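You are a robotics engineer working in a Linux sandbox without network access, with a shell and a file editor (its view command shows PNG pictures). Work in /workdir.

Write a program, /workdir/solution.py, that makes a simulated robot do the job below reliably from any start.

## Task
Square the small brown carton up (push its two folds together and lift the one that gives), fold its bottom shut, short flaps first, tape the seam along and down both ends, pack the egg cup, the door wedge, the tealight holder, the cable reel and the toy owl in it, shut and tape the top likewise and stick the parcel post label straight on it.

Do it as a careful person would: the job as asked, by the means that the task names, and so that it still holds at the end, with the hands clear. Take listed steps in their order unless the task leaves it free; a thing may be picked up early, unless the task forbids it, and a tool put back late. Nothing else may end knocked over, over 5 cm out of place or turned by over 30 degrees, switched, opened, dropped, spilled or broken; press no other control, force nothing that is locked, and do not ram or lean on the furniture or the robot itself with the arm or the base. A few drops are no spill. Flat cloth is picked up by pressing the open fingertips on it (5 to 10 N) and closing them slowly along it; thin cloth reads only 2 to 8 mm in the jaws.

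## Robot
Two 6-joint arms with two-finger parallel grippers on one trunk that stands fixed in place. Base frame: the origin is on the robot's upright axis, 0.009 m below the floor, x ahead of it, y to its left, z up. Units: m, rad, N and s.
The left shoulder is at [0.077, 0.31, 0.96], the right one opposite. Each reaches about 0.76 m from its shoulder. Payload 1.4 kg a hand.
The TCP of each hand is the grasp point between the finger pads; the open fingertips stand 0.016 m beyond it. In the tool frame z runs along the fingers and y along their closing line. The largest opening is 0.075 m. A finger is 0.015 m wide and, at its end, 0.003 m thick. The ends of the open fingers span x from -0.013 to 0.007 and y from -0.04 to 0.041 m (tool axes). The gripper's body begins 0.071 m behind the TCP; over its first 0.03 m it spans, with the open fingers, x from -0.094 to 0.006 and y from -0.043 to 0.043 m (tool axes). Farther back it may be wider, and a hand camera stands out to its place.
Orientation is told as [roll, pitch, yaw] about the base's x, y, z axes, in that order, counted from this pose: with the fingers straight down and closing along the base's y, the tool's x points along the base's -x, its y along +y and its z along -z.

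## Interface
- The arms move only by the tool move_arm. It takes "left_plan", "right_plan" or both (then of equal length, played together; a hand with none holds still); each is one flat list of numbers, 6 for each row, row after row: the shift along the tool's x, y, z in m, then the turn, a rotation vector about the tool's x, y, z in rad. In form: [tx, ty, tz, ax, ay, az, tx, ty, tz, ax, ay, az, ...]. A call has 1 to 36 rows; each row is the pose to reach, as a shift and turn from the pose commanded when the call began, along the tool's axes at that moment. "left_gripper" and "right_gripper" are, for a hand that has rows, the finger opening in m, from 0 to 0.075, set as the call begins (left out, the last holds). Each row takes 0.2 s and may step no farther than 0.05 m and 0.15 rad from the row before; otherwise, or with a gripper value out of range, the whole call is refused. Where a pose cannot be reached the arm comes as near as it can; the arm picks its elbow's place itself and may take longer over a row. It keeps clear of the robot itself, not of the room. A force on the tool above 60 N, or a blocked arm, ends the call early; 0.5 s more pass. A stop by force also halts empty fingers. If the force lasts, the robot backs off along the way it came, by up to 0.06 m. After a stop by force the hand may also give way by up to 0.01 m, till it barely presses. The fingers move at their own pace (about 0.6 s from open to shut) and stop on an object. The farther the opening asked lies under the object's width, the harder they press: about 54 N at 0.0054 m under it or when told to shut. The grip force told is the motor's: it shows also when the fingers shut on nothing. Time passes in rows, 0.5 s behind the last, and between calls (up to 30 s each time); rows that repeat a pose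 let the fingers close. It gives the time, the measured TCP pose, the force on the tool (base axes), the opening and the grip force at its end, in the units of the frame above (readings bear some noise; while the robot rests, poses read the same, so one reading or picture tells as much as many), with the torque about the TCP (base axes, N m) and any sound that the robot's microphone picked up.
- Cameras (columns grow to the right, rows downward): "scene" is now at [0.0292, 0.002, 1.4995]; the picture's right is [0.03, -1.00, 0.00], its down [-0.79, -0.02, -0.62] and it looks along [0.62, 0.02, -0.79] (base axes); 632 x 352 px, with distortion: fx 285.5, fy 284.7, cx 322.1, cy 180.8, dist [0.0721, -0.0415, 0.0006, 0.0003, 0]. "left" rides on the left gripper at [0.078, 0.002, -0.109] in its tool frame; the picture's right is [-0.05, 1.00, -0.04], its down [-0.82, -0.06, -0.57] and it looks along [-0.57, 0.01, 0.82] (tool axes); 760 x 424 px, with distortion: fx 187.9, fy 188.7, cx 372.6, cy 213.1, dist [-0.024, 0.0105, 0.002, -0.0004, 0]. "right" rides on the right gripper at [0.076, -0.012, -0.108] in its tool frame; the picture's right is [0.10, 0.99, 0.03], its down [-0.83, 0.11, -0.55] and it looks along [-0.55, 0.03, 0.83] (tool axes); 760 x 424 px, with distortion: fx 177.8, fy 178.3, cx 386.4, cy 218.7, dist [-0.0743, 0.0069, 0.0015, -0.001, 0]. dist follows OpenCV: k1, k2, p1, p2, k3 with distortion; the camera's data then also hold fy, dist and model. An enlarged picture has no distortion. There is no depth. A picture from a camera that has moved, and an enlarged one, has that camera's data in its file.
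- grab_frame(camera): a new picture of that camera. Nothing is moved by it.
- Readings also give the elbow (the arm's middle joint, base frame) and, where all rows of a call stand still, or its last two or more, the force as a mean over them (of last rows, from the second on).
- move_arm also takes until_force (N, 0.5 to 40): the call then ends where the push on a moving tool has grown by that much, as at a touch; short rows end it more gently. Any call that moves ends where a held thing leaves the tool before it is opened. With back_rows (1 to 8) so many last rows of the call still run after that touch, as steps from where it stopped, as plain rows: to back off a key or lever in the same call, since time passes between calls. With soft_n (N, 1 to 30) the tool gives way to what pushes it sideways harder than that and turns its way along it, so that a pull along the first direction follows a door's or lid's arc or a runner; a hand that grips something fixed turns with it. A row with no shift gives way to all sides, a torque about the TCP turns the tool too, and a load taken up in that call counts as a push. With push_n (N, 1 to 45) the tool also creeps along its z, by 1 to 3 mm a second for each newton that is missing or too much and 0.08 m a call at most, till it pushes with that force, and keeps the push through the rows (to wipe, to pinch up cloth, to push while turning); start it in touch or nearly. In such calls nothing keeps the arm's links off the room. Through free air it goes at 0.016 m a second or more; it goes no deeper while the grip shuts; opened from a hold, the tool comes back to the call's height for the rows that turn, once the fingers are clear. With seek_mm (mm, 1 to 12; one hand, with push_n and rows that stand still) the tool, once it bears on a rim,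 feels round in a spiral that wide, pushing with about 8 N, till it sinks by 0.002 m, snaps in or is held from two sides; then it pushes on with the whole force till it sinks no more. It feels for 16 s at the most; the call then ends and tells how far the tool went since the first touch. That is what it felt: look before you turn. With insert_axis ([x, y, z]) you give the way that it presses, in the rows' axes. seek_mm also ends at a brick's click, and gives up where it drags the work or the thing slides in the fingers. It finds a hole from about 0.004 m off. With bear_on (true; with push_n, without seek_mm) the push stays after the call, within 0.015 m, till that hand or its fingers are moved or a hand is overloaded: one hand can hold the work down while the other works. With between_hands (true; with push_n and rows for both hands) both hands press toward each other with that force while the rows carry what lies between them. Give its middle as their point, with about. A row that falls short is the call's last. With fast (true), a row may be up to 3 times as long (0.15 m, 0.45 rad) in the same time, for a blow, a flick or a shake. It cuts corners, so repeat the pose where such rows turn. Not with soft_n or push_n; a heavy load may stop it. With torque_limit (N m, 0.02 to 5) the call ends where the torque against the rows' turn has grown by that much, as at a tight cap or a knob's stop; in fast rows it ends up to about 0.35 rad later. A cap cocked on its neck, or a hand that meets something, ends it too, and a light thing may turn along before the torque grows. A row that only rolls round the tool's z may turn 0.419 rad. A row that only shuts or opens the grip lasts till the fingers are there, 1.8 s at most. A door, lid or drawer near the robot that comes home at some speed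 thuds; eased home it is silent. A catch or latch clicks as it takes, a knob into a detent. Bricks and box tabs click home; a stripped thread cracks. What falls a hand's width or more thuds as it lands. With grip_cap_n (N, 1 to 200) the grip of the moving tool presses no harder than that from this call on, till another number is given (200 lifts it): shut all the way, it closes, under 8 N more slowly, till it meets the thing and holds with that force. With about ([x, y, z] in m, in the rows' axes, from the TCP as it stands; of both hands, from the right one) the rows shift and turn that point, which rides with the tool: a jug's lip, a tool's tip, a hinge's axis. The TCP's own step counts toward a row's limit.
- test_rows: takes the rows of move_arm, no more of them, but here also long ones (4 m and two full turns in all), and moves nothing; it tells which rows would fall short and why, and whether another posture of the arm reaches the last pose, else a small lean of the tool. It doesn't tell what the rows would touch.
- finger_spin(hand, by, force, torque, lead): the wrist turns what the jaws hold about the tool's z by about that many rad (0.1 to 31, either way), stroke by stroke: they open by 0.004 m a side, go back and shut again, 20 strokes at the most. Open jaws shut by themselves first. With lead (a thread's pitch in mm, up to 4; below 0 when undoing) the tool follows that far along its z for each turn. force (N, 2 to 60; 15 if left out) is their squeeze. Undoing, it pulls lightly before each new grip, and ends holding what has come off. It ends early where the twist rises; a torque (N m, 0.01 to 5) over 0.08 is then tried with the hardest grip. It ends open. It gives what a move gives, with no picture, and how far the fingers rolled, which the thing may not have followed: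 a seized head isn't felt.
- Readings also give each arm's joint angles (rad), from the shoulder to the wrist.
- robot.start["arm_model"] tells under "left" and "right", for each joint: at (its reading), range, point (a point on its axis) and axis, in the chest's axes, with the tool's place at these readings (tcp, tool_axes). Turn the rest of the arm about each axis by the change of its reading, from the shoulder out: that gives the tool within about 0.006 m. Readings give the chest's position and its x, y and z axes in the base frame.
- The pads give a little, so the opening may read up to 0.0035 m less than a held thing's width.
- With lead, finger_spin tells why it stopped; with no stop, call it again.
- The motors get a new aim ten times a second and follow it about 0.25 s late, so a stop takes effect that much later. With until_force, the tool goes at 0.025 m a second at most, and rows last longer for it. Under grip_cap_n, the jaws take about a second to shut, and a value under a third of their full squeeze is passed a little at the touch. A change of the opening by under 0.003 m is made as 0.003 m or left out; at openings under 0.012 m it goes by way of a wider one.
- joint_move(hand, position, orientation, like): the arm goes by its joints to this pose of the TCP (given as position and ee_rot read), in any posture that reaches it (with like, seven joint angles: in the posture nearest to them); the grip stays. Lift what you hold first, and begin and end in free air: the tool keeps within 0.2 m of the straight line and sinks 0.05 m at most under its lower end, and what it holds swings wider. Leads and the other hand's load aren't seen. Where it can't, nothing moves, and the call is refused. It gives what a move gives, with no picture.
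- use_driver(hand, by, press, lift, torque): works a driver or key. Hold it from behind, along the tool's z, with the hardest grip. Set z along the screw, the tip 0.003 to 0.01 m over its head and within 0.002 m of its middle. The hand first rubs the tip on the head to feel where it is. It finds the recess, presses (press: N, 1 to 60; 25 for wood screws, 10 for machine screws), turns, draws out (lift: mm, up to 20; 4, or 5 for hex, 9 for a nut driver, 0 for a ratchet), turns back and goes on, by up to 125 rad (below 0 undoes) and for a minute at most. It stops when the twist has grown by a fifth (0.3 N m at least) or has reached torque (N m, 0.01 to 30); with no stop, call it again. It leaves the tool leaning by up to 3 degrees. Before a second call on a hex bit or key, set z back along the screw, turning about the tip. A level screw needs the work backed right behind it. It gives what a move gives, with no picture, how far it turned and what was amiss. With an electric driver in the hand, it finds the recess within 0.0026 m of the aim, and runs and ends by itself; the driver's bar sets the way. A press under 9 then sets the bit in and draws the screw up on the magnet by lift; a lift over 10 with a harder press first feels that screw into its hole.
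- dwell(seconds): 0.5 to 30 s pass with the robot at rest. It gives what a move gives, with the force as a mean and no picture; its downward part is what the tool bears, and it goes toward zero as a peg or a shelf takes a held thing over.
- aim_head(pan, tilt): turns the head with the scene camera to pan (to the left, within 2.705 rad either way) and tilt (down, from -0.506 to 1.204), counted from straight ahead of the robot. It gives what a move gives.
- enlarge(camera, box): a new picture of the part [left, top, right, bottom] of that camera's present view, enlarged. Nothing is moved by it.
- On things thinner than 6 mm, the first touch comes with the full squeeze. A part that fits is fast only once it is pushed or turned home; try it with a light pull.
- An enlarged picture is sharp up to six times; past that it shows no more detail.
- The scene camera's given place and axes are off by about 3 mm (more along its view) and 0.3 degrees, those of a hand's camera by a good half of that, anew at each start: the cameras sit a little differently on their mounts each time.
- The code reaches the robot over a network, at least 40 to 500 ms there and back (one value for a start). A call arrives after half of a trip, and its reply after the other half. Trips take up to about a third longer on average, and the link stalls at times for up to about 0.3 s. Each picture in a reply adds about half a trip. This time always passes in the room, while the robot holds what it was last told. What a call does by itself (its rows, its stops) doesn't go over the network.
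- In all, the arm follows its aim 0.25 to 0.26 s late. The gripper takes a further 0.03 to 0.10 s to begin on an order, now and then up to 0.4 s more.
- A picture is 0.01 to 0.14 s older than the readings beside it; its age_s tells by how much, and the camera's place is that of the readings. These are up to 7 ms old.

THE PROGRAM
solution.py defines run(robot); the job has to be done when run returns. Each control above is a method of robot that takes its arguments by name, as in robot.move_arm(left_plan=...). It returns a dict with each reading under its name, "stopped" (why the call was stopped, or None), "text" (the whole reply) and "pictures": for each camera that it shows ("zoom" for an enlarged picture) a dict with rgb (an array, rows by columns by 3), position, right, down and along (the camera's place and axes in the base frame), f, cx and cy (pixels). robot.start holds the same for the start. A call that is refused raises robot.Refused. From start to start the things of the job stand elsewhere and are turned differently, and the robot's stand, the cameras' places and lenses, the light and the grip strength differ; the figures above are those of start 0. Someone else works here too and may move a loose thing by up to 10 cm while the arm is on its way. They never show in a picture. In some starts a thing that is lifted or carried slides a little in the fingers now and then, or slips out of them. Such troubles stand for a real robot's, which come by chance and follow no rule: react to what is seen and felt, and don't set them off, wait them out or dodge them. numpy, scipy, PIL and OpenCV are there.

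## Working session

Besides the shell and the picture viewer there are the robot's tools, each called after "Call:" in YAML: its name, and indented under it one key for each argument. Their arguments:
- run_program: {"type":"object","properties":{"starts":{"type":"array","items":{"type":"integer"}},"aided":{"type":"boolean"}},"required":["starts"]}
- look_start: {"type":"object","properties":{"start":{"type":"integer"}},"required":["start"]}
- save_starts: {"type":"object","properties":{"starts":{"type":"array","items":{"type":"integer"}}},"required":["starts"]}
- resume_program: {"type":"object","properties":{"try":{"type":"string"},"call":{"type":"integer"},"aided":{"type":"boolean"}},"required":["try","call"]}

Start 0 reads:
clock: 0.0
left_position: [0.27, 0.4505, 0.9634]
left_ee_rot: [0.007, 0.012, 0.002]
left_wrist_force: [-0.4, -0.1, -0.1]
left_torque: [0.0, -0.01, -0.02]
left_gripper_width: 0.0751
left_grip_force: 0.0
left_joint angles: [-0.527, 0.096, 0.0, 1.792, 1.26, 1.583, -0.525]
left_elbow: [0.0991, 0.3231, 1.223]
right_position: [0.2886, -0.1669, 1.0075]
right_ee_rot: [0.007, 0.0, -0.002]
right_wrist_force: [-0.6, -0.2, 0.3]
right_torque: [0.01, 0.0, 0.01]
right_gripper_width: 0.0751
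right_grip_force: 0.2
right_joint angles: [0.45, 0.12, 0.0, 1.588, 1.429, 1.566, 0.452]
right_elbow: [0.106, -0.2769, 1.2221]
chest position: [-0.0, -0.0001, 0.96]
chest axes: [[1.0, 0.0001, 0.0], [-0.0001, 1.0, 0.0], [0.0, 0.0, 1.0]]
head pan, tilt: [0.026, 0.906]
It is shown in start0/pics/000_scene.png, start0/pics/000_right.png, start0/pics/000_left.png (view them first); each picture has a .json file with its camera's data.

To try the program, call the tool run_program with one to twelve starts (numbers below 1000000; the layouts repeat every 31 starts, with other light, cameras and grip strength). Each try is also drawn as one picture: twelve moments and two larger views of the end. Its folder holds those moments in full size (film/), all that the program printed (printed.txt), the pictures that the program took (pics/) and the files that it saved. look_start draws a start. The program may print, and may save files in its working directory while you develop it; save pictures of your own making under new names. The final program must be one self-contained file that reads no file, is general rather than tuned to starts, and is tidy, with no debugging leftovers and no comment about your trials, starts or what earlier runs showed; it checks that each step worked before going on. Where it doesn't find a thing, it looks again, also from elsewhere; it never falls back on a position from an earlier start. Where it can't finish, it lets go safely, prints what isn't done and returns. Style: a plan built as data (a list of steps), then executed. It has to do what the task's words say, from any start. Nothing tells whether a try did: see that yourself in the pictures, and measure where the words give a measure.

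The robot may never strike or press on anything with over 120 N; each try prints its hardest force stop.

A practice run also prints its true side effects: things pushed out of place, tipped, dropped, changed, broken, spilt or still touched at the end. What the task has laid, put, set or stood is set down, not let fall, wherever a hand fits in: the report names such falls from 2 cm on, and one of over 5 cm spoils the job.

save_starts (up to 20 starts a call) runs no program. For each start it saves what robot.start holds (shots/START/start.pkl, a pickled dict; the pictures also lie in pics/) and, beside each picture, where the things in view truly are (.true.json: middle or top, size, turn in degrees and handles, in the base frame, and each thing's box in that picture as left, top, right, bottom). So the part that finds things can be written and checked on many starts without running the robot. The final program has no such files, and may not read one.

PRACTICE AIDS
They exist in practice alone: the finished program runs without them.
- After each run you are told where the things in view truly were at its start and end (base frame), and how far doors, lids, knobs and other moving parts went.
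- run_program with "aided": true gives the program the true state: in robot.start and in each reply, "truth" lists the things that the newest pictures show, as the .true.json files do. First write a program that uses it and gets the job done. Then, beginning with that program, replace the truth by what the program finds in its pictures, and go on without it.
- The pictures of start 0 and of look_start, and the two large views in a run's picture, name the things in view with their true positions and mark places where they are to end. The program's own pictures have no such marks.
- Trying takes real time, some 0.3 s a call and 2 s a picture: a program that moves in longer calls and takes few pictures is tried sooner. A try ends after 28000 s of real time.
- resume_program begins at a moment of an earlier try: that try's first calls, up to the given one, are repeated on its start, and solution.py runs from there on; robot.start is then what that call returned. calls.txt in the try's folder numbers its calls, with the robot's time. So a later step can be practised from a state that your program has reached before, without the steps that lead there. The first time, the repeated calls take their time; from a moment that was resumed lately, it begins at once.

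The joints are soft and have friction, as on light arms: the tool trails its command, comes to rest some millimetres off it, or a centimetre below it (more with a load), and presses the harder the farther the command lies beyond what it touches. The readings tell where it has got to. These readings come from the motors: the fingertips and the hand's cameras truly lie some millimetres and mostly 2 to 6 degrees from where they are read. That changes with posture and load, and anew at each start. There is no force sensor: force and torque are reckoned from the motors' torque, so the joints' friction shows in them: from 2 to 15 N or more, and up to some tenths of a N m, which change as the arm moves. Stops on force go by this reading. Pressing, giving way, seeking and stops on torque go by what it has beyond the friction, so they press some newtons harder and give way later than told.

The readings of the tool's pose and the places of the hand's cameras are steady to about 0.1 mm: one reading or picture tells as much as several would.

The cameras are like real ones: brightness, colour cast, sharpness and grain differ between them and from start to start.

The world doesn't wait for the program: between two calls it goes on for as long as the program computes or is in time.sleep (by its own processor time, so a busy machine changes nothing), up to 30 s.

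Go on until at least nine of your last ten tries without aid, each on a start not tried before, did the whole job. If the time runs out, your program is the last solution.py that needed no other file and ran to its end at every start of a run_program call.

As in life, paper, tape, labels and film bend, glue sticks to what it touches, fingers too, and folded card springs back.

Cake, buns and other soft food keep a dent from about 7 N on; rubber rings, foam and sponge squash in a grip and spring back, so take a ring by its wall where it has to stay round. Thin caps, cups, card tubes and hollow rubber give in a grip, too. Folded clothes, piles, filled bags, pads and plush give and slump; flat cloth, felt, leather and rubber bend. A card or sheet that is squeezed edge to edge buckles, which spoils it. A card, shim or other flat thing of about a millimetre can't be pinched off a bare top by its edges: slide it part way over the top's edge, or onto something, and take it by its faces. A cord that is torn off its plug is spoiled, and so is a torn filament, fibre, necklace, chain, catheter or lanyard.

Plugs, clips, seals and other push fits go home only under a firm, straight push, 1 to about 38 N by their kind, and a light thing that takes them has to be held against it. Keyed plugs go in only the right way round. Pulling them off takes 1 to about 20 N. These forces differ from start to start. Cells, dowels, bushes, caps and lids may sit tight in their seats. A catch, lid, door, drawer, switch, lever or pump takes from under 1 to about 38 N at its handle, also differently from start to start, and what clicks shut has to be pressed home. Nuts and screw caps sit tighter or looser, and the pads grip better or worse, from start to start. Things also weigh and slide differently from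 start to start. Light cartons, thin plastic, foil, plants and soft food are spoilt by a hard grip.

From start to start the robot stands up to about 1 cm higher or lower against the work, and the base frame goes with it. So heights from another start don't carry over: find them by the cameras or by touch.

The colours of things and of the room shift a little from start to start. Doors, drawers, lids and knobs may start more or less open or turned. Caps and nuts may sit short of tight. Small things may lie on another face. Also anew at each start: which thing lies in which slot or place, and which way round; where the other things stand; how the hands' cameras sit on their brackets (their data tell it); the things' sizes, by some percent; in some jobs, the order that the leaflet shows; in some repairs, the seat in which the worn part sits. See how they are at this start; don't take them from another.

```bash
cd /workdir; ls -laR . | head -50; nproc; free -g; python3 -c "import sys; print(sys.version)"; pip list 2>/dev/null | head -60
```

```text
.:
total 16
drwxr-xr-x  4 agent agent 4096 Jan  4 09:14 .
drwxr-xr-x 22 root  root  4096 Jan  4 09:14 ..
drwxr-xr-x  2 agent agent 4096 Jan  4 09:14 pics
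drwxr-xr-x  3 agent agent 4096 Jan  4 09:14 start0

./pics:
total 8
drwxr-xr-x 2 agent agent 4096 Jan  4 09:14 .
drwxr-xr-x 4 agent agent 4096 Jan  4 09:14 ..

./start0:
total 12
drwxr-xr-x 3 agent agent 4096 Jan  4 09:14 .
drwxr-xr-x 4 agent agent 4096 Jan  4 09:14 ..
drwxr-xr-x 2 agent agent 4096 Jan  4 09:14 pics

./start0/pics:
total 1312
drwxr-xr-x 2 agent agent   4096 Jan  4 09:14 .
drwxr-xr-x 3 agent agent   4096 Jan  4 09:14 ..
-rw-r--r-- 1 agent agent    272 Jan  1  1970 000_left.json
-rw-r--r-- 1 agent agent 437038 Jan  1  1970 000_left.png
-rw-r--r-- 1 agent agent    277 Jan  1  1970 000_right.json
-rw-r--r-- 1 agent agent 513119 Jan  1  1970 000_right.png
-rw-r--r-- 1 agent agent    274 Jan  1  1970 000_scene.json
-rw-r--r-- 1 agent agent 366850 Jan  1  1970 000_scene.png
2
               total        used        free      shared  buff/cache   available
Mem:               3           0           3           0           0           3
Swap:              0           0           0
3.13.15 (main, Aug  5 2026, 12:25:43) [GCC 15.3.0]
```

View /workdir/start0/pics/000_scene.png

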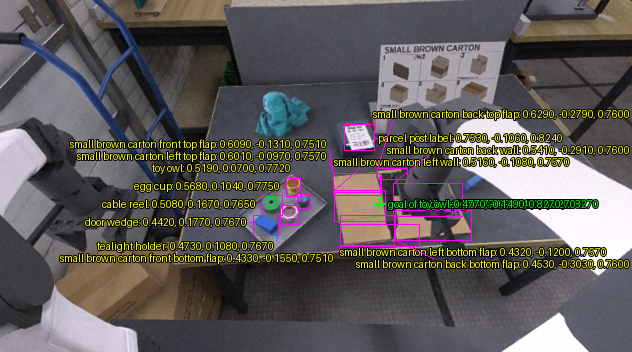

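View /workdir/start0/pics/000_right.png

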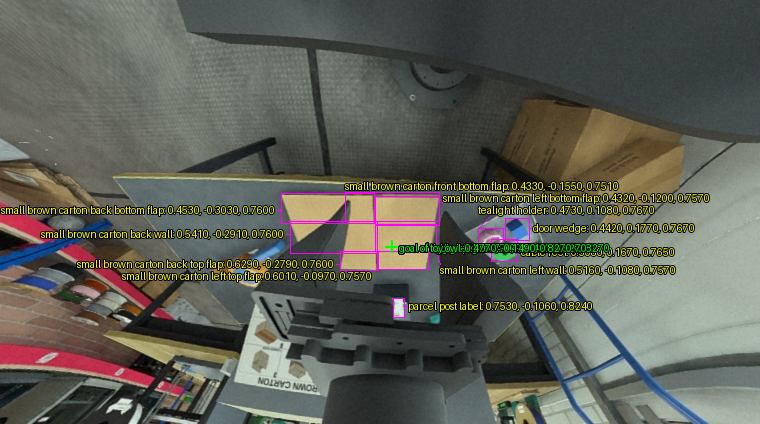

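View /workdir/start0/pics/000_left.png

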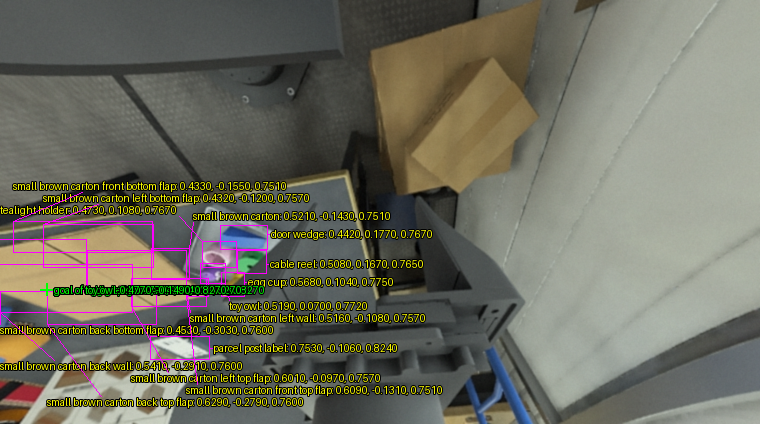

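Call:
save_starts:
  starts: [0,1,2,3,4,5,6,7,8,9,10,11]

```text
shots/0: start.pkl, pics/000_scene.true.json, pics/000_right.true.json, pics/000_left.true.json
shots/1: start.pkl, pics/000_scene.true.json, pics/000_right.true.json, pics/000_left.true.json
shots/2: start.pkl, pics/000_scene.true.json, pics/000_right.true.json, pics/000_left.true.json
shots/3: start.pkl, pics/000_scene.true.json, pics/000_right.true.json, pics/000_left.true.json
shots/4: start.pkl, pics/000_scene.true.json, pics/000_right.true.json, pics/000_left.true.json
shots/5: start.pkl, pics/000_scene.true.json, pics/000_right.true.json, pics/000_left.true.json
shots/6: start.pkl, pics/000_scene.true.json, pics/000_right.true.json, pics/000_left.true.json
shots/7: start.pkl, pics/000_scene.true.json, pics/000_right.true.json, pics/000_left.true.json
shots/8: start.pkl, pics/000_scene.true.json, pics/000_right.true.json, pics/000_left.true.json
shots/9: start.pkl, pics/000_scene.true.json, pics/000_right.true.json, pics/000_left.true.json
shots/10: start.pkl, pics/000_scene.true.json, pics/000_right.true.json, pics/000_left.true.json
shots/11: start.pkl, pics/000_scene.true.json, pics/000_right.true.json, pics/000_left.true.json
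```

```bash
cd /workdir; cat start0/pics/*.json; ls -R shots | head -40; python3 -c "
import numpy, scipy, cv2, PIL; print(numpy.__version__, scipy.__version__, cv2.__version__, PIL.__version__)"; python3 -c "import matplotlib; print(matplotlib.__version__)"; which gcc g++ ffmpeg
```

```text
{"position": [0.1947, 0.4516, 1.0737], "right": [0.0452, 0.9977, 0.05], "down": [0.8295, -0.0654, 0.5547], "along": [0.5567, 0.0164, -0.8306], "f": 187.9, "cx": 372.6, "cy": 213.1, "fy": 188.7, "dist": [-0.024, 0.0105, 0.002, -0.0004, 0], "model": "radial", "age_s": 0.02}{"position": [0.2131, -0.1804, 1.1154], "right": [-0.1051, 0.9941, -0.0263], "down": [0.8264, 0.102, 0.5538], "along": [0.5533, 0.0364, -0.8322], "f": 177.8, "cx": 386.4, "cy": 218.7, "fy": 178.3, "dist": [-0.0743, 0.0069, 0.0015, -0.001, 0], "model": "radial", "age_s": 0.022}{"position": [0.0292, 0.002, 1.4995], "right": [0.0267, -0.9996, 0.0], "down": [-0.7871, -0.021, -0.6164], "along": [0.6162, 0.0164, -0.7874], "f": 285.5, "cx": 322.1, "cy": 180.8, "fy": 284.7, "dist": [0.0721, -0.0415, 0.0006, 0.0003, 0], "model": "radial", "age_s": 0.035}shots:
0
1
10
11
2
3
4
5
6
7
8
9

shots/0:
pics
start.pkl

shots/0/pics:
000_left.json
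000_left.png
000_left.true.json
000_right.json
000_right.png
000_right.true.json
000_scene.json
000_scene.png
000_scene.true.json

shots/1:
pics
start.pkl

shots/1/pics:
000_left.json
000_left.png
000_left.true.json
000_right.json
000_right.png
000_right.true.json
2.3.5 1.16.1 4.12.0 12.3.0Traceback (most recent call last):
  File "<string>", line 1, in <module>
    import matplotlib; print(matplotlib.__version__)
    ^^^^^^^^^^^^^^^^^
ModuleNotFoundError: No module named 'matplotlib'
which: no gcc in (/usr/local/sbin:/usr/local/bin:/usr/sbin:/usr/bin:/sbin:/bin)
which: no g++ in (/usr/local/sbin:/usr/local/bin:/usr/sbin:/usr/bin:/sbin:/bin)
which: no ffmpeg in (/usr/local/sbin:/usr/local/bin:/usr/sbin:/usr/bin:/sbin:/bin)
```

```bash
cd /workdir; python3 -c "
import pickle, json
s=pickle.load(open('shots/0/start.pkl','rb'))
for k,v in s.items():
    if k=='pictures':
        for c,p in v.items(): print(c,{a:(b if a!='rgb' else b.shape) for a,b in p.items()})
    else: print(k,':',v)
"; cat shots/0/pics/000_scene.true.json
```

```text
stopped : None
text : clock: 0.0
left_position: [0.27, 0.4505, 0.9634]
left_ee_rot: [0.007, 0.012, 0.002]
left_wrist_force: [-0.4, -0.1, -0.1]
left_torque: [0.0, -0.01, -0.02]
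left_gripper_width: 0.0751
left_grip_force: 0.0
left_joint angles: [-0.527, 0.096, 0.0, 1.792, 1.26, 1.583, -0.525]
left_elbow: [0.0991, 0.3231, 1.223]
right_position: [0.2886, -0.1669, 1.0075]
right_ee_rot: [0.007, 0.0, -0.002]
right_wrist_force: [-0.6, -0.2, 0.3]
right_torque: [0.01, 0.0, 0.01]
right_gripper_width: 0.0751
right_grip_force: 0.2
right_joint angles: [0.45, 0.12, 0.0, 1.588, 1.429, 1.566, 0.452]
right_elbow: [0.106, -0.2769, 1.2221]
chest position: [-0.0, -0.0001, 0.96]
chest axes: [[1.0, 0.0001, 0.0], [-0.0001, 1.0, 0.0], [0.0, 0.0, 1.0]]
head pan, tilt: [0.026, 0.906]
clock : 0.0
left_position : [0.27, 0.4505, 0.9634]
left_ee_rot : [0.007, 0.012, 0.002]
left_wrist_force : [-0.4, -0.1, -0.1]
left_torque : [0.0, -0.01, -0.02]
left_gripper_width : 0.0751
left_grip_force : 0.0
left_joint angles : [-0.527, 0.096, 0.0, 1.792, 1.26, 1.583, -0.525]
left_elbow : [0.0991, 0.3231, 1.223]
right_position : [0.2886, -0.1669, 1.0075]
right_ee_rot : [0.007, 0.0, -0.002]
right_wrist_force : [-0.6, -0.2, 0.3]
right_torque : [0.01, 0.0, 0.01]
right_gripper_width : 0.0751
right_grip_force : 0.2
right_joint angles : [0.45, 0.12, 0.0, 1.588, 1.429, 1.566, 0.452]
right_elbow : [0.106, -0.2769, 1.2221]
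chest position : [-0.0, -0.0001, 0.96]
chest axes : [[1.0, 0.0001, 0.0], [-0.0001, 1.0, 0.0], [0.0, 0.0, 1.0]]
head pan, tilt : [0.026, 0.906]
scene {'position': array([0.0292, 0.002 , 1.4995]), 'right': array([ 0.0267, -0.9996,  0.    ]), 'down': array([-0.7871, -0.021 , -0.6164]), 'along': array([ 0.6162,  0.0164, -0.7874]), 'f': 285.5, 'cx': 322.1, 'cy': 180.8, 'fy': 284.7, 'dist': array([ 0.0721, -0.0415,  0.0006,  0.0003,  0.    ]), 'model': 'radial', 'age_s': 0.035, 'rgb': (352, 632, 3)}
right {'position': array([ 0.2131, -0.1804,  1.1154]), 'right': array([-0.1051,  0.9941, -0.0263]), 'down': array([0.8264, 0.102 , 0.5538]), 'along': array([ 0.5533,  0.0364, -0.8322]), 'f': 177.8, 'cx': 386.4, 'cy': 218.7, 'fy': 178.3, 'dist': array([-0.0743,  0.0069,  0.0015, -0.001 ,  0.    ]), 'model': 'radial', 'age_s': 0.022, 'rgb': (424, 760, 3)}
left {'position': array([0.1947, 0.4516, 1.0737]), 'right': array([0.0452, 0.9977, 0.05  ]), 'down': array([ 0.8295, -0.0654,  0.5547]), 'along': array([ 0.5567,  0.0164, -0.8306]), 'f': 187.9, 'cx': 372.6, 'cy': 213.1, 'fy': 188.7, 'dist': array([-0.024 ,  0.0105,  0.002 , -0.0004,  0.    ]), 'model': 'radial', 'age_s': 0.02, 'rgb': (424, 760, 3)}
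arm_model : {'left': {'at': [-0.52761, 0.09599, 0.00017, 1.79193, 1.25978, 1.58319, -0.52569], 'range': [[-2.58309, 3.01942], [-1.53589, 2.05949], [0.0, 0.0], [0.03491, 3.05433], [-1.53589, 1.53589], [0.03491, 3.10669], [-2.05949, 2.05949]], 'point': [[0.06, 0.3, -0.0409], [0.0773, 0.31, 0.0], [0.0773, 0.31, 0.0], [0.0991, 0.3228, 0.2628], [0.3164, 0.4494, 0.2434], [0.3502, 0.4691, 0.1691], [0.3156, 0.4495, 0.1341]], 'axis': [[0.0, 0.0, -1.0], [-0.5034, 0.864, 0.0], [0.0, 0.0, 0.0], [-0.5034, 0.864, 0.0], [-0.5034, 0.864, 0.0], [0.864, 0.5034, -0.0062], [0.0116, -0.0076, 0.9999]], 'slides': [False, False, False, False, False, False, False], 'tcp': [0.2701, 0.4504, 0.0036], 'tool_axes': [[-0.9999, -0.0019, 0.0116], [-0.0018, 1.0, 0.0077], [-0.0116, 0.0076, -0.9999]]}, 'right': {'at': [0.45064, 0.12008, 0.0, 1.58895, 1.4296, 1.56486, 0.45187], 'range': [[-2.58309, 3.01942], [-1.53589, 2.05949], [0.0, 0.0], [0.03491, 3.05433], [-1.53589, 1.53589], [0.03491, 3.10669], [-2.05949, 2.05949]], 'point': [[0.06, -0.3, -0.0409], [0.078, -0.2913, 0.0], [0.078, -0.2913, 0.0], [0.1065, -0.2775, 0.2621], [0.3323, -0.1682, 0.2878], [0.3681, -0.1509, 0.2139], [0.3326, -0.1679, 0.1785]], 'axis': [[0.0, 0.0, 1.0], [-0.4355, 0.9002, 0.0], [0.0, 0.0, 0.0], [-0.4355, 0.9002, 0.0], [-0.4355, 0.9002, 0.0], [-0.9002, -0.4355, -0.0031], [0.0002, 0.0067, -1.0]], 'slides': [False, False, False, False, False, False, False], 'tcp': [0.2886, -0.167, 0.0475], 'tool_axes': [[-1.0, 0.0013, -0.0002], [0.0013, 1.0, 0.0067], [0.0002, 0.0067, -1.0]]}}
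{"time_s": 0.0, "things": [{"name": "small brown carton", "centre": [0.521, -0.143, 0.751], "size": [0.22, 0.101, 0.004], "yaw": -82.0, "tilt": 0, "foot_top_z": [0.749, 0.752]}, {"name": "egg cup", "centre": [0.568, 0.104, 0.775], "size": [0.045, 0.045, 0.045], "yaw": 25.0, "tilt": 0, "foot_top_z": [0.753, 0.797], "box": [286, 178, 300, 196]}, {"name": "small brown carton inside", "top": [0.477, -0.149, 0.827], "size": [0.208, 0.138], "yaw": -82.0}, {"name": "door wedge", "centre": [0.442, 0.177, 0.767], "size": [0.074, 0.031, 0.03], "yaw": 55.0, "tilt": 0, "foot_top_z": [0.753, 0.782], "box": [253, 215, 278, 235]}, {"name": "tealight holder", "centre": [0.473, 0.108, 0.767], "size": [0.055, 0.055, 0.03], "yaw": -14.0, "tilt": 0, "foot_top_z": [0.753, 0.782], "box": [280, 205, 299, 224]}, {"name": "cable reel", "centre": [0.508, 0.167, 0.765], "size": [0.056, 0.056, 0.025], "yaw": -167.0, "tilt": 0, "foot_top_z": [0.753, 0.778], "box": [262, 195, 282, 215]}, {"name": "toy owl", "centre": [0.519, 0.07, 0.772], "size": [0.038, 0.038, 0.038], "yaw": 157.0, "tilt": 0, "foot_top_z": [0.753, 0.791], "box": [297, 194, 310, 208]}, {"name": "parcel post label", "centre": [0.753, -0.106, 0.824], "size": [0.076, 0.114, 0.0], "yaw": -77.0, "tilt": 0, "foot_top_z": [0.823, 0.825], "box": [344, 124, 374, 150]}, {"name": "small brown carton left bottom flap", "centre": [0.432, -0.12, 0.757], "handles": [[0.406, -0.147, 0.758]], "moves": "turns", "axis": [0.14, -0.99, 0.03], "pivot": [0.47, -0.114, 0.757], "now": 0.0, "shut_open": [90.0, 0.0], "box": [340, 215, 394, 245]}, {"name": "small brown carton front bottom flap", "centre": [0.433, -0.155, 0.751], "handles": [[0.399, -0.124, 0.751]], "moves": "turns", "axis": [-0.14, 0.99, 0.0], "pivot": [0.471, -0.15, 0.751], "now": 0.0, "shut_open":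 [90.0, 0.0], "box": [340, 224, 419, 246]}, {"name": "small brown carton back bottom flap", "centre": [0.453, -0.303, 0.76], "handles": [[0.429, -0.343, 0.76]], "moves": "turns", "axis": [0.14, -0.99, 0.0], "pivot": [0.491, -0.298, 0.76], "now": 0.0, "shut_open": [90.0, 0.0], "box": [395, 210, 471, 240]}, {"name": "small brown carton left wall", "centre": [0.516, -0.108, 0.757], "moves": "turns", "axis": [-0.99, -0.14, 0.0], "pivot": [0.527, -0.182, 0.758], "now": 2.0, "shut_open": [90.0, 0.0], "box": [334, 190, 385, 221]}, {"name": "small brown carton back wall", "centre": [0.541, -0.291, 0.76], "moves": "turns", "axis": [-0.99, -0.14, 0.0], "pivot": [0.556, -0.4, 0.758], "now": 178.0, "shut_open": [90.0, 0.0], "box": [393, 183, 462, 216]}, {"name": "small brown carton left top flap", "centre": [0.601, -0.097, 0.757], "handles": [[0.63, -0.093, 0.757]], "moves": "turns", "axis": [-0.14, 0.99, -0.03], "pivot": [0.563, -0.102, 0.757], "now": 0.0, "shut_open": [90.0, 0.0], "box": [333, 173, 380, 195]}, {"name": "small brown carton front top flap", "centre": [0.609, -0.131, 0.751], "handles": [[0.639, -0.127, 0.751]], "moves": "turns", "axis": [0.14, -0.99, 0.0], "pivot": [0.571, -0.136, 0.751], "now": 0.0, "shut_open": [90.0, 0.0], "box": [333, 173, 381, 192]}, {"name": "small brown carton back top flap", "centre": [0.629, -0.279, 0.76], "handles": [[0.659, -0.275, 0.76]], "moves": "turns", "axis": [-0.14, 0.99, 0.0], "pivot": [0.592, -0.285, 0.76], "now": 0.0, "shut_open": [90.0, 0.0], "box": [377, 168, 407, 179]}]}
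```

```bash
cd /workdir; mkdir -p tmp; python3 -c "
from PIL import Image
W=Image.new('RGB',(632*3,352*4))
for i in range(12):
    W.paste(Image.open(f'shots/{i}/pics/000_scene.png'),((i%3)*632,(i//3)*352))
W.save('tmp/a.png')
"
```

```text
(no output)
```

View /workdir/tmp/a.png

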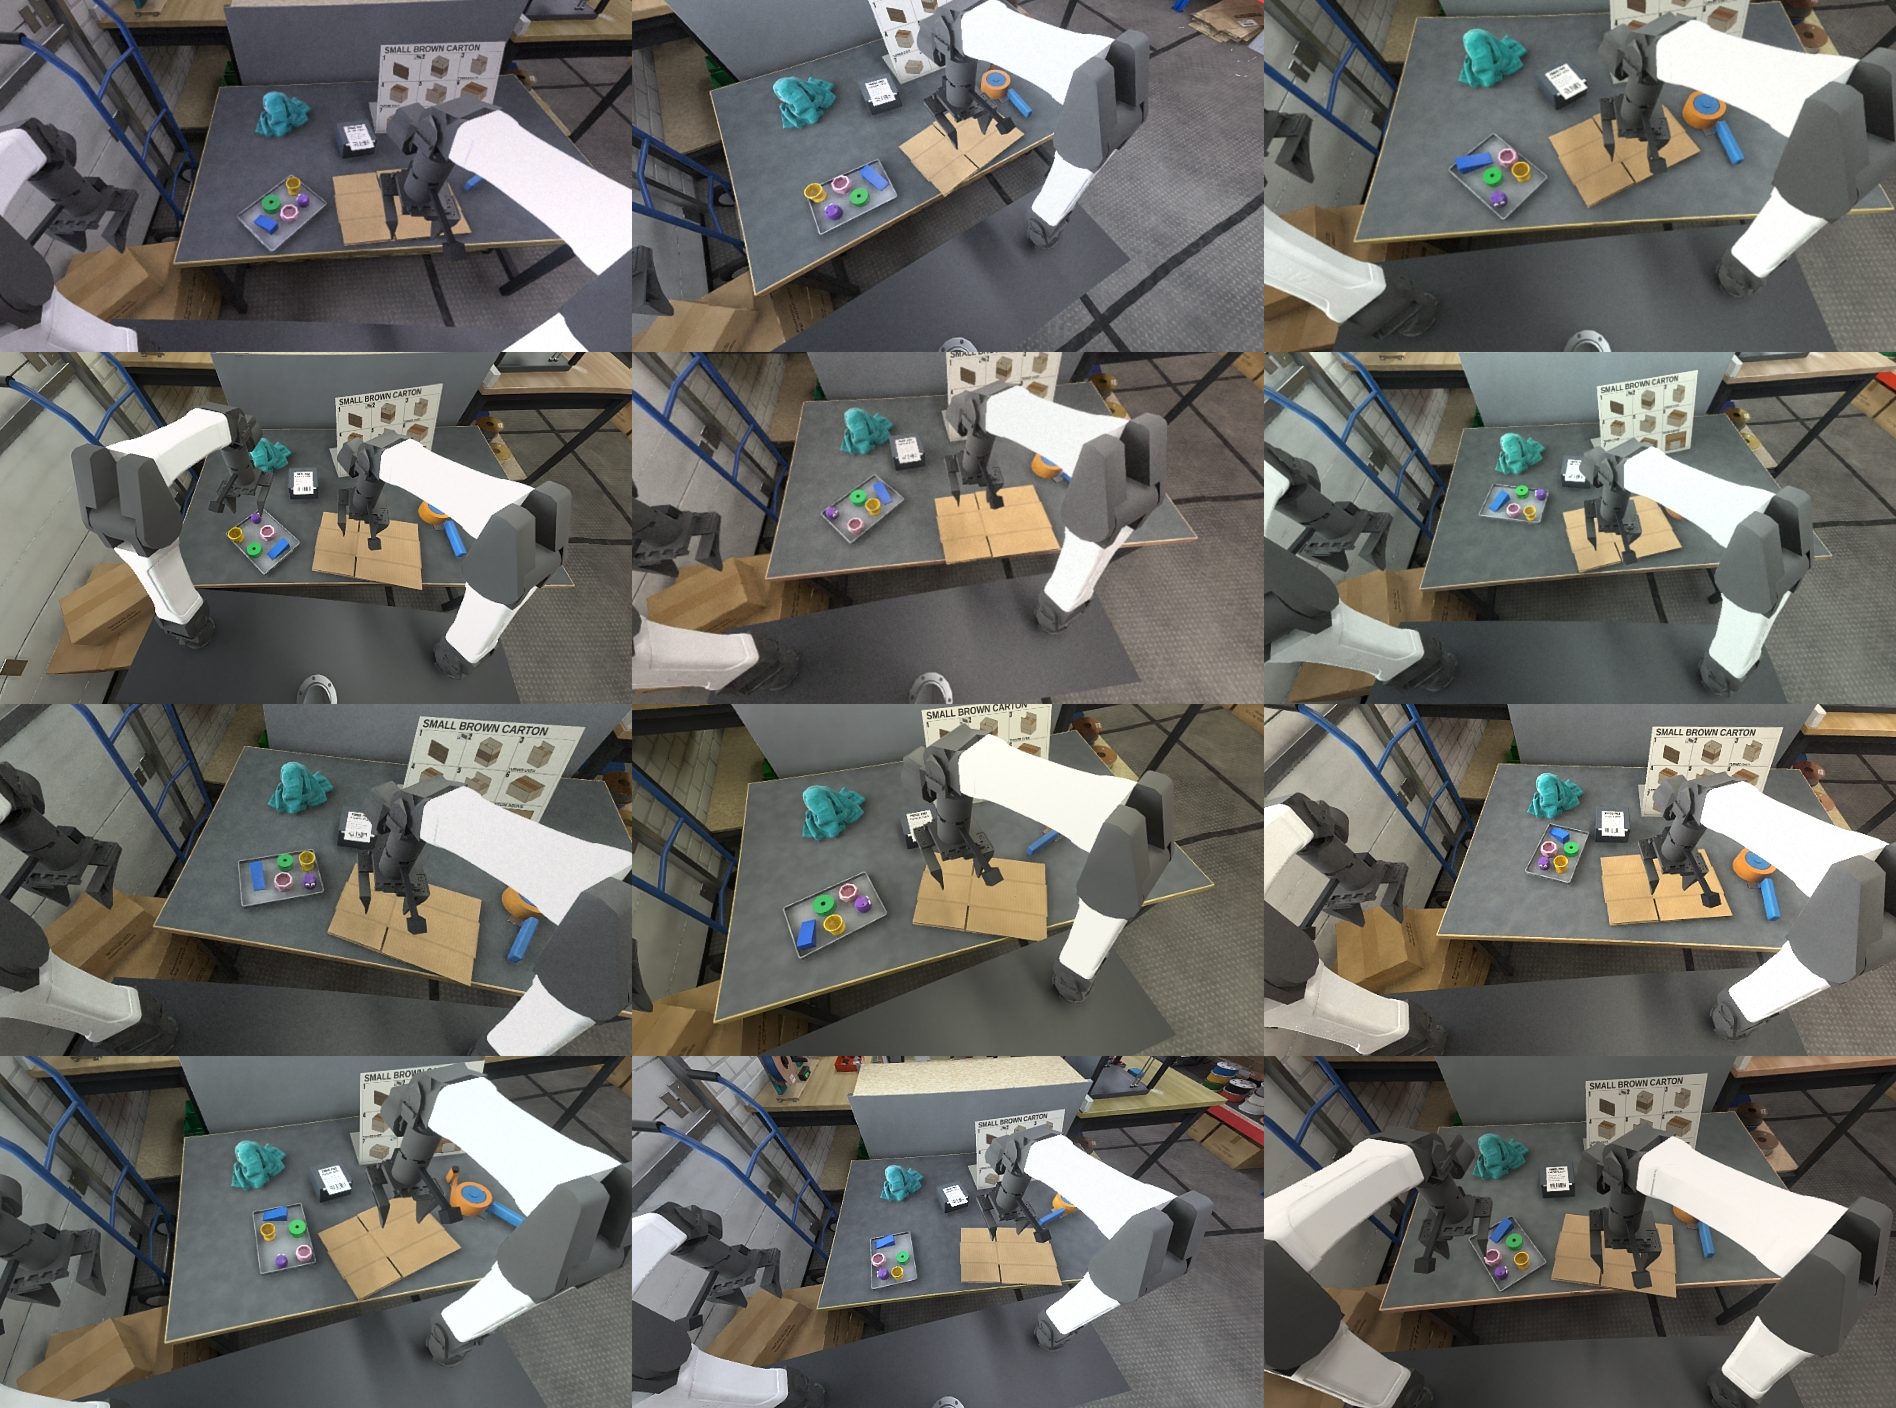

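```bash
cd /workdir; python3 -c "
import json,pickle
for i in (1,2,3):
    d=json.load(open(f'shots/{i}/pics/000_scene.true.json'))
    print('---',i)
    for t in d['things']:
        t.pop('box',None)
        if i==2 or 'flap' not in t['name']: print(t)
"
```

```text
--- 1
{'name': 'small brown carton', 'centre': [0.458, -0.255, 0.74], 'size': [0.22, 0.101, 0.004], 'yaw': -80.0, 'tilt': 0, 'foot_top_z': [0.738, 0.742]}
{'name': 'egg cup', 'centre': [0.513, 0.153, 0.764], 'size': [0.047, 0.047, 0.044], 'yaw': 84.0, 'tilt': 0, 'foot_top_z': [0.742, 0.786]}
{'name': 'small brown carton inside', 'top': [0.414, -0.263, 0.817], 'size': [0.208, 0.138], 'yaw': -80.0}
{'name': 'door wedge', 'centre': [0.48, -0.01, 0.759], 'size': [0.085, 0.036, 0.034], 'yaw': -159.0, 'tilt': 0, 'foot_top_z': [0.742, 0.776]}
{'name': 'tealight holder', 'centre': [0.507, 0.082, 0.758], 'size': [0.057, 0.057, 0.032], 'yaw': -23.0, 'tilt': 0, 'foot_top_z': [0.742, 0.775]}
{'name': 'cable reel', 'centre': [0.441, 0.051, 0.755], 'size': [0.052, 0.052, 0.025], 'yaw': 36.0, 'tilt': 0, 'foot_top_z': [0.742, 0.767]}
{'name': 'toy owl', 'centre': [0.43, 0.13, 0.763], 'size': [0.042, 0.042, 0.042], 'yaw': 103.0, 'tilt': 0, 'foot_top_z': [0.742, 0.784]}
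{'name': 'parcel post label', 'centre': [0.761, -0.164, 0.813], 'size': [0.076, 0.114, 0.0], 'yaw': -97.0, 'tilt': 0, 'foot_top_z': [0.813, 0.814]}
{'name': 'small brown carton left wall', 'centre': [0.452, -0.221, 0.746], 'moves': 'turns', 'axis': [-0.99, -0.17, 0.0], 'pivot': [0.465, -0.294, 0.747], 'now': 2.0, 'shut_open': [90.0, 0.0]}
{'name': 'small brown carton back wall', 'centre': [0.484, -0.403, 0.749], 'moves': 'turns', 'axis': [-0.99, -0.17, 0.0], 'pivot': [0.502, -0.511, 0.747], 'now': 178.0, 'shut_open': [90.0, 0.0]}
--- 2
{'name': 'small brown carton', 'centre': [0.43, -0.085, 0.739], 'size': [0.22, 0.101, 0.004], 'yaw': -68.0, 'tilt': 0, 'foot_top_z': [0.737, 0.74]}
{'name': 'egg cup', 'centre': [0.382, 0.135, 0.763], 'size': [0.045, 0.045, 0.044], 'yaw': -155.0, 'tilt': 0, 'foot_top_z': [0.741, 0.784]}
{'name': 'small brown carton inside', 'top': [0.388, -0.102, 0.815], 'size': [0.208, 0.138], 'yaw': -68.0}
{'name': 'door wedge', 'centre': [0.436, 0.265, 0.758], 'size': [0.086, 0.037, 0.034], 'yaw': -69.0, 'tilt': 0, 'foot_top_z': [0.741, 0.775]}
{'name': 'tealight holder', 'centre': [0.434, 0.175, 0.757], 'size': [0.053, 0.053, 0.033], 'yaw': -117.0, 'tilt': 0, 'foot_top_z': [0.741, 0.773]}
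{'name': 'cable reel', 'centre': [0.381, 0.214, 0.753], 'size': [0.049, 0.049, 0.026], 'yaw': -17.0, 'tilt': 0, 'foot_top_z': [0.741, 0.766]}
{'name': 'toy owl', 'centre': [0.312, 0.195, 0.761], 'size': [0.04, 0.04, 0.04], 'yaw': -76.0, 'tilt': 0, 'foot_top_z': [0.741, 0.781]}
{'name': 'parcel post label', 'centre': [0.653, -0.005, 0.812], 'size': [0.076, 0.114, 0.0], 'yaw': -61.0, 'tilt': 0, 'foot_top_z': [0.811, 0.813]}
{'name': 'small brown carton left bottom flap', 'centre': [0.338, -0.084, 0.745], 'handles': [[0.319, -0.118, 0.746]], 'moves': 'turns', 'axis': [0.38, -0.92, 0.03], 'pivot': [0.373, -0.07, 0.745], 'now': 0.0, 'shut_open': [90.0, 0.0]}
{'name': 'small brown carton front bottom flap', 'centre': [0.347, -0.118, 0.739], 'handles': [[0.306, -0.097, 0.739]], 'moves': 'turns', 'axis': [-0.38, 0.93, 0.0], 'pivot': [0.383, -0.104, 0.739], 'now': 0.0, 'shut_open': [90.0, 0.0]}
{'name': 'small brown carton left wall', 'centre': [0.416, -0.052, 0.745], 'moves': 'turns', 'axis': [-0.93, -0.38, 0.0], 'pivot': [0.445, -0.122, 0.746], 'now': 2.0, 'shut_open': [90.0, 0.0]}
{'name': 'small brown carton back bottom flap', 'centre': [0.404, -0.257, 0.748], 'handles': [[0.39, -0.301, 0.748]], 'moves': 'turns', 'axis': [0.38, -0.93, 0.0], 'pivot': [0.44, -0.243, 0.748], 'now': 0.0, 'shut_open': [90.0, 0.0]}
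{'name': 'small brown carton back wall', 'centre': [0.486, -0.223, 0.748], 'moves': 'turns', 'axis': [-0.93, -0.38, 0.0], 'pivot': [0.528, -0.325, 0.746], 'now': 178.0, 'shut_open': [90.0, 0.0]}
{'name': 'small brown carton left top flap', 'centre': [0.495, -0.02, 0.745], 'handles': [[0.523, -0.009, 0.745]], 'moves': 'turns', 'axis': [-0.38, 0.92, -0.03], 'pivot': [0.46, -0.035, 0.745], 'now': 0.0, 'shut_open': [90.0, 0.0]}
{'name': 'small brown carton front top flap', 'centre': [0.512, -0.051, 0.739], 'handles': [[0.539, -0.04, 0.739]], 'moves': 'turns', 'axis': [0.38, -0.93, 0.0], 'pivot': [0.477, -0.066, 0.739], 'now': 0.0, 'shut_open': [90.0, 0.0]}
{'name': 'small brown carton back top flap', 'centre': [0.569, -0.19, 0.748], 'handles': [[0.596, -0.179, 0.748]], 'moves': 'turns', 'axis': [-0.38, 0.93, 0.0], 'pivot': [0.533, -0.204, 0.748], 'now': 0.0, 'shut_open': [90.0, 0.0]}
--- 3
{'name': 'small brown carton', 'centre': [0.396, -0.068, 0.746], 'size': [0.22, 0.101, 0.004], 'yaw': -95.0, 'tilt': 0, 'foot_top_z': [0.745, 0.748]}
{'name': 'egg cup', 'centre': [0.378, 0.333, 0.771], 'size': [0.047, 0.047, 0.044], 'yaw': 122.0, 'tilt': 0, 'foot_top_z': [0.748, 0.793]}
{'name': 'small brown carton inside', 'top': [0.352, -0.065, 0.823], 'size': [0.208, 0.138], 'yaw': -95.0}
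{'name': 'door wedge', 'centre': [0.343, 0.177, 0.764], 'size': [0.08, 0.034, 0.032], 'yaw': 136.0, 'tilt': 0, 'foot_top_z': [0.748, 0.78]}
{'name': 'tealight holder', 'centre': [0.402, 0.225, 0.765], 'size': [0.058, 0.058, 0.034], 'yaw': -14.0, 'tilt': 0, 'foot_top_z': [0.748, 0.782]}
{'name': 'cable reel', 'centre': [0.331, 0.258, 0.762], 'size': [0.049, 0.049, 0.027], 'yaw': -177.0, 'tilt': 0, 'foot_top_z': [0.748, 0.775]}
{'name': 'toy owl', 'centre': [0.461, 0.284, 0.767], 'size': [0.038, 0.038, 0.038], 'yaw': 38.0, 'tilt': 0, 'foot_top_z': [0.748, 0.786]}
{'name': 'parcel post label', 'centre': [0.613, 0.117, 0.82], 'size': [0.076, 0.114, 0.0], 'yaw': -82.0, 'tilt': 0, 'foot_top_z': [0.819, 0.821]}
{'name': 'order tray', 'centre': [0.384, 0.242, 0.752], 'size': [0.17, 0.228, 0.015], 'yaw': -39.0, 'tilt': 0, 'foot_top_z': [0.745, 0.76]}
{'name': 'small brown carton left wall', 'centre': [0.399, -0.033, 0.753], 'moves': 'turns', 'axis': [-1.0, 0.09, 0.0], 'pivot': [0.393, -0.108, 0.754], 'now': 2.0, 'shut_open': [90.0, 0.0]}
{'name': 'small brown carton back wall', 'centre': [0.383, -0.218, 0.756], 'moves': 'turns', 'axis': [-1.0, 0.09, 0.0], 'pivot': [0.373, -0.327, 0.754], 'now': 178.0, 'shut_open': [90.0, 0.0]}
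```

Call:
save_starts:
  starts: [12,13,14,15,16,17,18,19,20,21,22,23,24,25,26,27,28,29,30]

```text
shots/12: start.pkl, pics/000_scene.true.json, pics/000_right.true.json, pics/000_left.true.json
shots/13: start.pkl, pics/000_scene.true.json, pics/000_right.true.json, pics/000_left.true.json
shots/14: start.pkl, pics/000_scene.true.json, pics/000_right.true.json, pics/000_left.true.json
shots/15: start.pkl, pics/000_scene.true.json, pics/000_right.true.json, pics/000_left.true.json
shots/16: start.pkl, pics/000_scene.true.json, pics/000_right.true.json, pics/000_left.true.json
shots/17: start.pkl, pics/000_scene.true.json, pics/000_right.true.json, pics/000_left.true.json
shots/18: start.pkl, pics/000_scene.true.json, pics/000_right.true.json, pics/000_left.true.json
shots/19: start.pkl, pics/000_scene.true.json, pics/000_right.true.json, pics/000_left.true.json
shots/20: start.pkl, pics/000_scene.true.json, pics/000_right.true.json, pics/000_left.true.json
shots/21: start.pkl, pics/000_scene.true.json, pics/000_right.true.json, pics/000_left.true.json
shots/22: start.pkl, pics/000_scene.true.json, pics/000_right.true.json, pics/000_left.true.json
shots/23: start.pkl, pics/000_scene.true.json, pics/000_right.true.json, pics/000_left.true.json
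shots/24: start.pkl, pics/000_scene.true.json, pics/000_right.true.json, pics/000_left.true.json
shots/25: start.pkl, pics/000_scene.true.json, pics/000_right.true.json, pics/000_left.true.json
shots/26: start.pkl, pics/000_scene.true.json, pics/000_right.true.json, pics/000_left.true.json
shots/27: start.pkl, pics/000_scene.true.json, pics/000_right.true.json, pics/000_left.true.json
shots/28: start.pkl, pics/000_scene.true.json, pics/000_right.true.json, pics/000_left.true.json
shots/29: start.pkl, pics/000_scene.true.json, pics/000_right.true.json, pics/000_left.true.json
shots/30: start.pkl, pics/000_scene.true.json, pics/000_right.true.json, pics/000_left.true.json
```

```bash
cd /workdir; python3 -c "
import json,pickle,numpy as np
names=set()
for i in range(31):
    T={}
    for c in ('scene','left','right'):
        for t in json.load(open(f'shots/{i}/pics/000_{c}.true.json'))['things']:
            T[t['name']]=t; names.add(t['name'])
    s=pickle.load(open(f'shots/{i}/start.pkl','rb'))
    def f(n):
        if n not in T: return '-'
        t=T[n]; return '%s %d'%(t['centre'],t['yaw'])
    print(i,'C',f('small brown carton'),T.get('small brown carton',{}).get('size'),'L',f('parcel post label'),'G',f('tape gun'),'cam',s['pictures']['scene']['position'],s['pictures']['scene']['f'], s['chest position'])
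print(names)
"
cat > solution.py <<'EOF'
import numpy as np, pickle
def run(robot):
    s=robot.start
    r=robot.joint_move(hand='right',position=[0.2,-0.6,1.05],orientation=[0,0,-0.8])
    print(r['text'])
    r=robot.grab_frame(camera='scene')
    print(r['text'])
    print(r.keys())
    for t in r['truth']: print(t)
    for box in ([370,35,515,140],[325,110,395,165],[440,130,560,220],[320,160,480,255],[230,165,335,255]):
        r=robot.enlarge(camera='scene',box=box)
        print(r['text'][-300:], {k:(v if k!='rgb' else v.shape) for k,v in r['pictures']['zoom'].items()})
    print([a for a in dir(robot) if not a.startswith('_')])
EOF
```

```text
0 C [0.521, -0.143, 0.751] -82 [0.22, 0.101, 0.004] L [0.753, -0.106, 0.824] -77 G - cam [0.0292 0.002  1.4995] 285.5 [-0.0, -0.0001, 0.96]
1 C [0.458, -0.255, 0.74] -80 [0.22, 0.101, 0.004] L [0.761, -0.164, 0.813] -97 G - cam [ 0.0111 -0.0339  1.4894] 258.1 [0.0001, -0.0001, 0.96]
2 C [0.43, -0.085, 0.739] -68 [0.22, 0.101, 0.004] L [0.653, -0.005, 0.812] -61 G - cam [ 0.0161 -0.0063  1.4855] 293.5 [0.0001, -0.0, 0.96]
3 C [0.396, -0.068, 0.746] -95 [0.22, 0.101, 0.004] L [0.613, 0.117, 0.82] -82 G - cam [0.0216 0.0062 1.4909] 218.4 [-0.0, -0.0001, 0.96]
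4 C [0.389, -0.209, 0.744] -91 [0.22, 0.101, 0.004] L [0.698, -0.034, 0.817] -88 G - cam [ 0.0182 -0.0107  1.488 ] 244.2 [-0.0, 0.0, 0.9601]
5 C [0.487, -0.073, 0.747] -75 [0.22, 0.101, 0.004] L [0.736, 0.014, 0.821] -95 G - cam [2.4600e-02 7.0000e-04 1.4939e+00] 240.8 [-0.0001, -0.0001, 0.9601]
6 C [0.425, -0.142, 0.747] -108 [0.22, 0.101, 0.004] L [0.663, -0.077, 0.82] -96 G - cam [0.0222 0.0052 1.4915] 293.8 [0.0001, 0.0, 0.9601]
7 C [0.413, -0.189, 0.741] -119 [0.22, 0.101, 0.004] L [0.629, -0.154, 0.814] -96 G - cam [ 0.0191 -0.025   1.4929] 290.4 [-0.0001, 0.0001, 0.9602]
8 C [0.455, -0.203, 0.751] -89 [0.22, 0.101, 0.004] L [0.671, -0.143, 0.825] -96 G - cam [ 0.0241 -0.005   1.4935] 264.1 [0.0, -0.0, 0.96]
9 C [0.377, -0.269, 0.735] -77 [0.22, 0.101, 0.004] L [0.628, -0.236, 0.809] -86 G - cam [ 0.0222 -0.0181  1.4937] 271.4 [-0.0001, -0.0, 0.96]
10 C [0.395, -0.265, 0.738] -105 [0.22, 0.101, 0.004] L [0.674, -0.197, 0.811] -82 G - cam [ 0.0233 -0.0156  1.4943] 207.4 [0.0001, -0.0, 0.9601]
11 C - None L [0.712, 0.034, 0.806] -88 G - cam [ 0.0249 -0.0031  1.4943] 270.2 [0.0001, 0.0001, 0.96]
12 C [0.482, -0.196, 0.734] -92 [0.22, 0.101, 0.004] L [0.728, -0.091, 0.808] -84 G - cam [ 0.0312 -0.0238  1.5082] 263.7 [-0.0002, 0.0, 0.9601]
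13 C [0.377, -0.102, 0.737] -86 [0.22, 0.101, 0.004] L [0.614, -0.002, 0.811] -97 G - cam [ 2.3500e-02 -1.0000e-04  1.4926e+00] 286.4 [0.0, 0.0001, 0.96]
14 C [0.467, -0.302, 0.741] -70 [0.22, 0.101, 0.004] L [0.716, -0.222, 0.815] -65 G - cam [ 0.0083 -0.0427  1.4921] 249.5 [-0.0, -0.0, 0.96]
15 C [0.389, -0.275, 0.742] -73 [0.22, 0.101, 0.004] L [0.657, -0.181, 0.815] -59 G - cam [ 0.0244 -0.0052  1.4937] 257.7 [0.0001, 0.0, 0.9598]
16 C [0.506, -0.226, 0.746] -79 [0.22, 0.101, 0.004] L [0.722, -0.084, 0.819] -74 G - cam [ 0.0133 -0.0267  1.4879] 279.1 [0.0002, 0.0001, 0.9602]
17 C - None L [0.686, 0.024, 0.817] -115 G - cam [ 0.0205 -0.0101  1.4902] 256.2 [-0.0, -0.0, 0.9601]
18 C [0.388, -0.151, 0.743] -63 [0.22, 0.101, 0.004] L [0.637, -0.014, 0.817] -100 G - cam [0.0293 0.005  1.4999] 240.1 [-0.0001, -0.0002, 0.9601]
19 C [0.545, -0.185, 0.736] -103 [0.22, 0.101, 0.004] L [0.755, -0.122, 0.81] -89 G - cam [ 0.0367 -0.0142  1.514 ] 262.1 [0.0, 0.0001, 0.96]
20 C [0.351, -0.098, 0.746] -98 [0.22, 0.101, 0.004] L [0.641, -0.017, 0.82] -82 G - cam [0.026  0.0035 1.4956] 240.9 [-0.0, 0.0, 0.96]
21 C [0.453, -0.149, 0.74] -75 [0.22, 0.101, 0.004] L [0.699, 0.04, 0.813] -90 G - cam [ 0.009  -0.0179  1.4817] 227.4 [0.0001, 0.0, 0.9601]
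22 C [0.393, -0.171, 0.732] -75 [0.22, 0.101, 0.004] L [0.629, -0.025, 0.805] -102 G - cam [0.0079 0.0147 1.4802] 208.4 [0.0001, -0.0001, 0.96]
23 C - None L [0.754, -0.112, 0.812] -123 G - cam [ 0.029  -0.0043  1.4995] 277.1 [0.0001, 0.0, 0.96]
24 C [0.395, -0.141, 0.745] -87 [0.22, 0.101, 0.004] L [0.666, -0.142, 0.818] -81 G - cam [ 0.0176 -0.0252  1.4914] 228.9 [0.0, 0.0002, 0.96]
25 C [0.502, -0.166, 0.738] -102 [0.22, 0.101, 0.004] L [0.753, -0.085, 0.812] -91 G - cam [ 0.0345 -0.0059  1.5081] 232.9 [0.0001, -0.0, 0.96]
26 C [0.493, -0.22, 0.749] -82 [0.22, 0.101, 0.004] L [0.726, -0.19, 0.823] -96 G - cam [ 0.0278 -0.0389  1.513 ] 233.0 [-0.0001, -0.0001, 0.9599]
27 C [0.435, -0.118, 0.738] -90 [0.22, 0.101, 0.004] L [0.652, -0.018, 0.811] -83 G - cam [ 0.0105 -0.0144  1.4819] 238.3 [-0.0, -0.0001, 0.9599]
28 C [0.423, -0.161, 0.751] -94 [0.22, 0.101, 0.004] L [0.65, -0.051, 0.824] -89 G - cam [ 0.0221 -0.0134  1.4925] 228.2 [0.0001, 0.0001, 0.9599]
29 C [0.419, -0.26, 0.733] -90 [0.22, 0.101, 0.004] L [0.644, -0.213, 0.806] -94 G - cam [ 0.0238 -0.0125  1.4942] 270.8 [0.0001, -0.0001, 0.9601]
30 C [0.461, -0.049, 0.742] -92 [0.22, 0.101, 0.004] L [0.695, 0.044, 0.815] -86 G - cam [0.022  0.0186 1.4937] 283.0 [0.0001, 0.0001, 0.96]
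{'small brown carton right bottom flap', 'door wedge', 'parcel post label', 'small brown carton back bottom flap', 'cable reel', 'small brown carton left bottom flap', 'toy owl', 'small brown carton left wall', 'small brown carton left top flap', 'small brown carton back top flap', 'small brown carton inside', 'small brown carton front top flap', 'order tray', 'small brown carton front bottom flap', 'small brown carton back wall', 'small brown carton', 'tealight holder', 'egg cup'}
```

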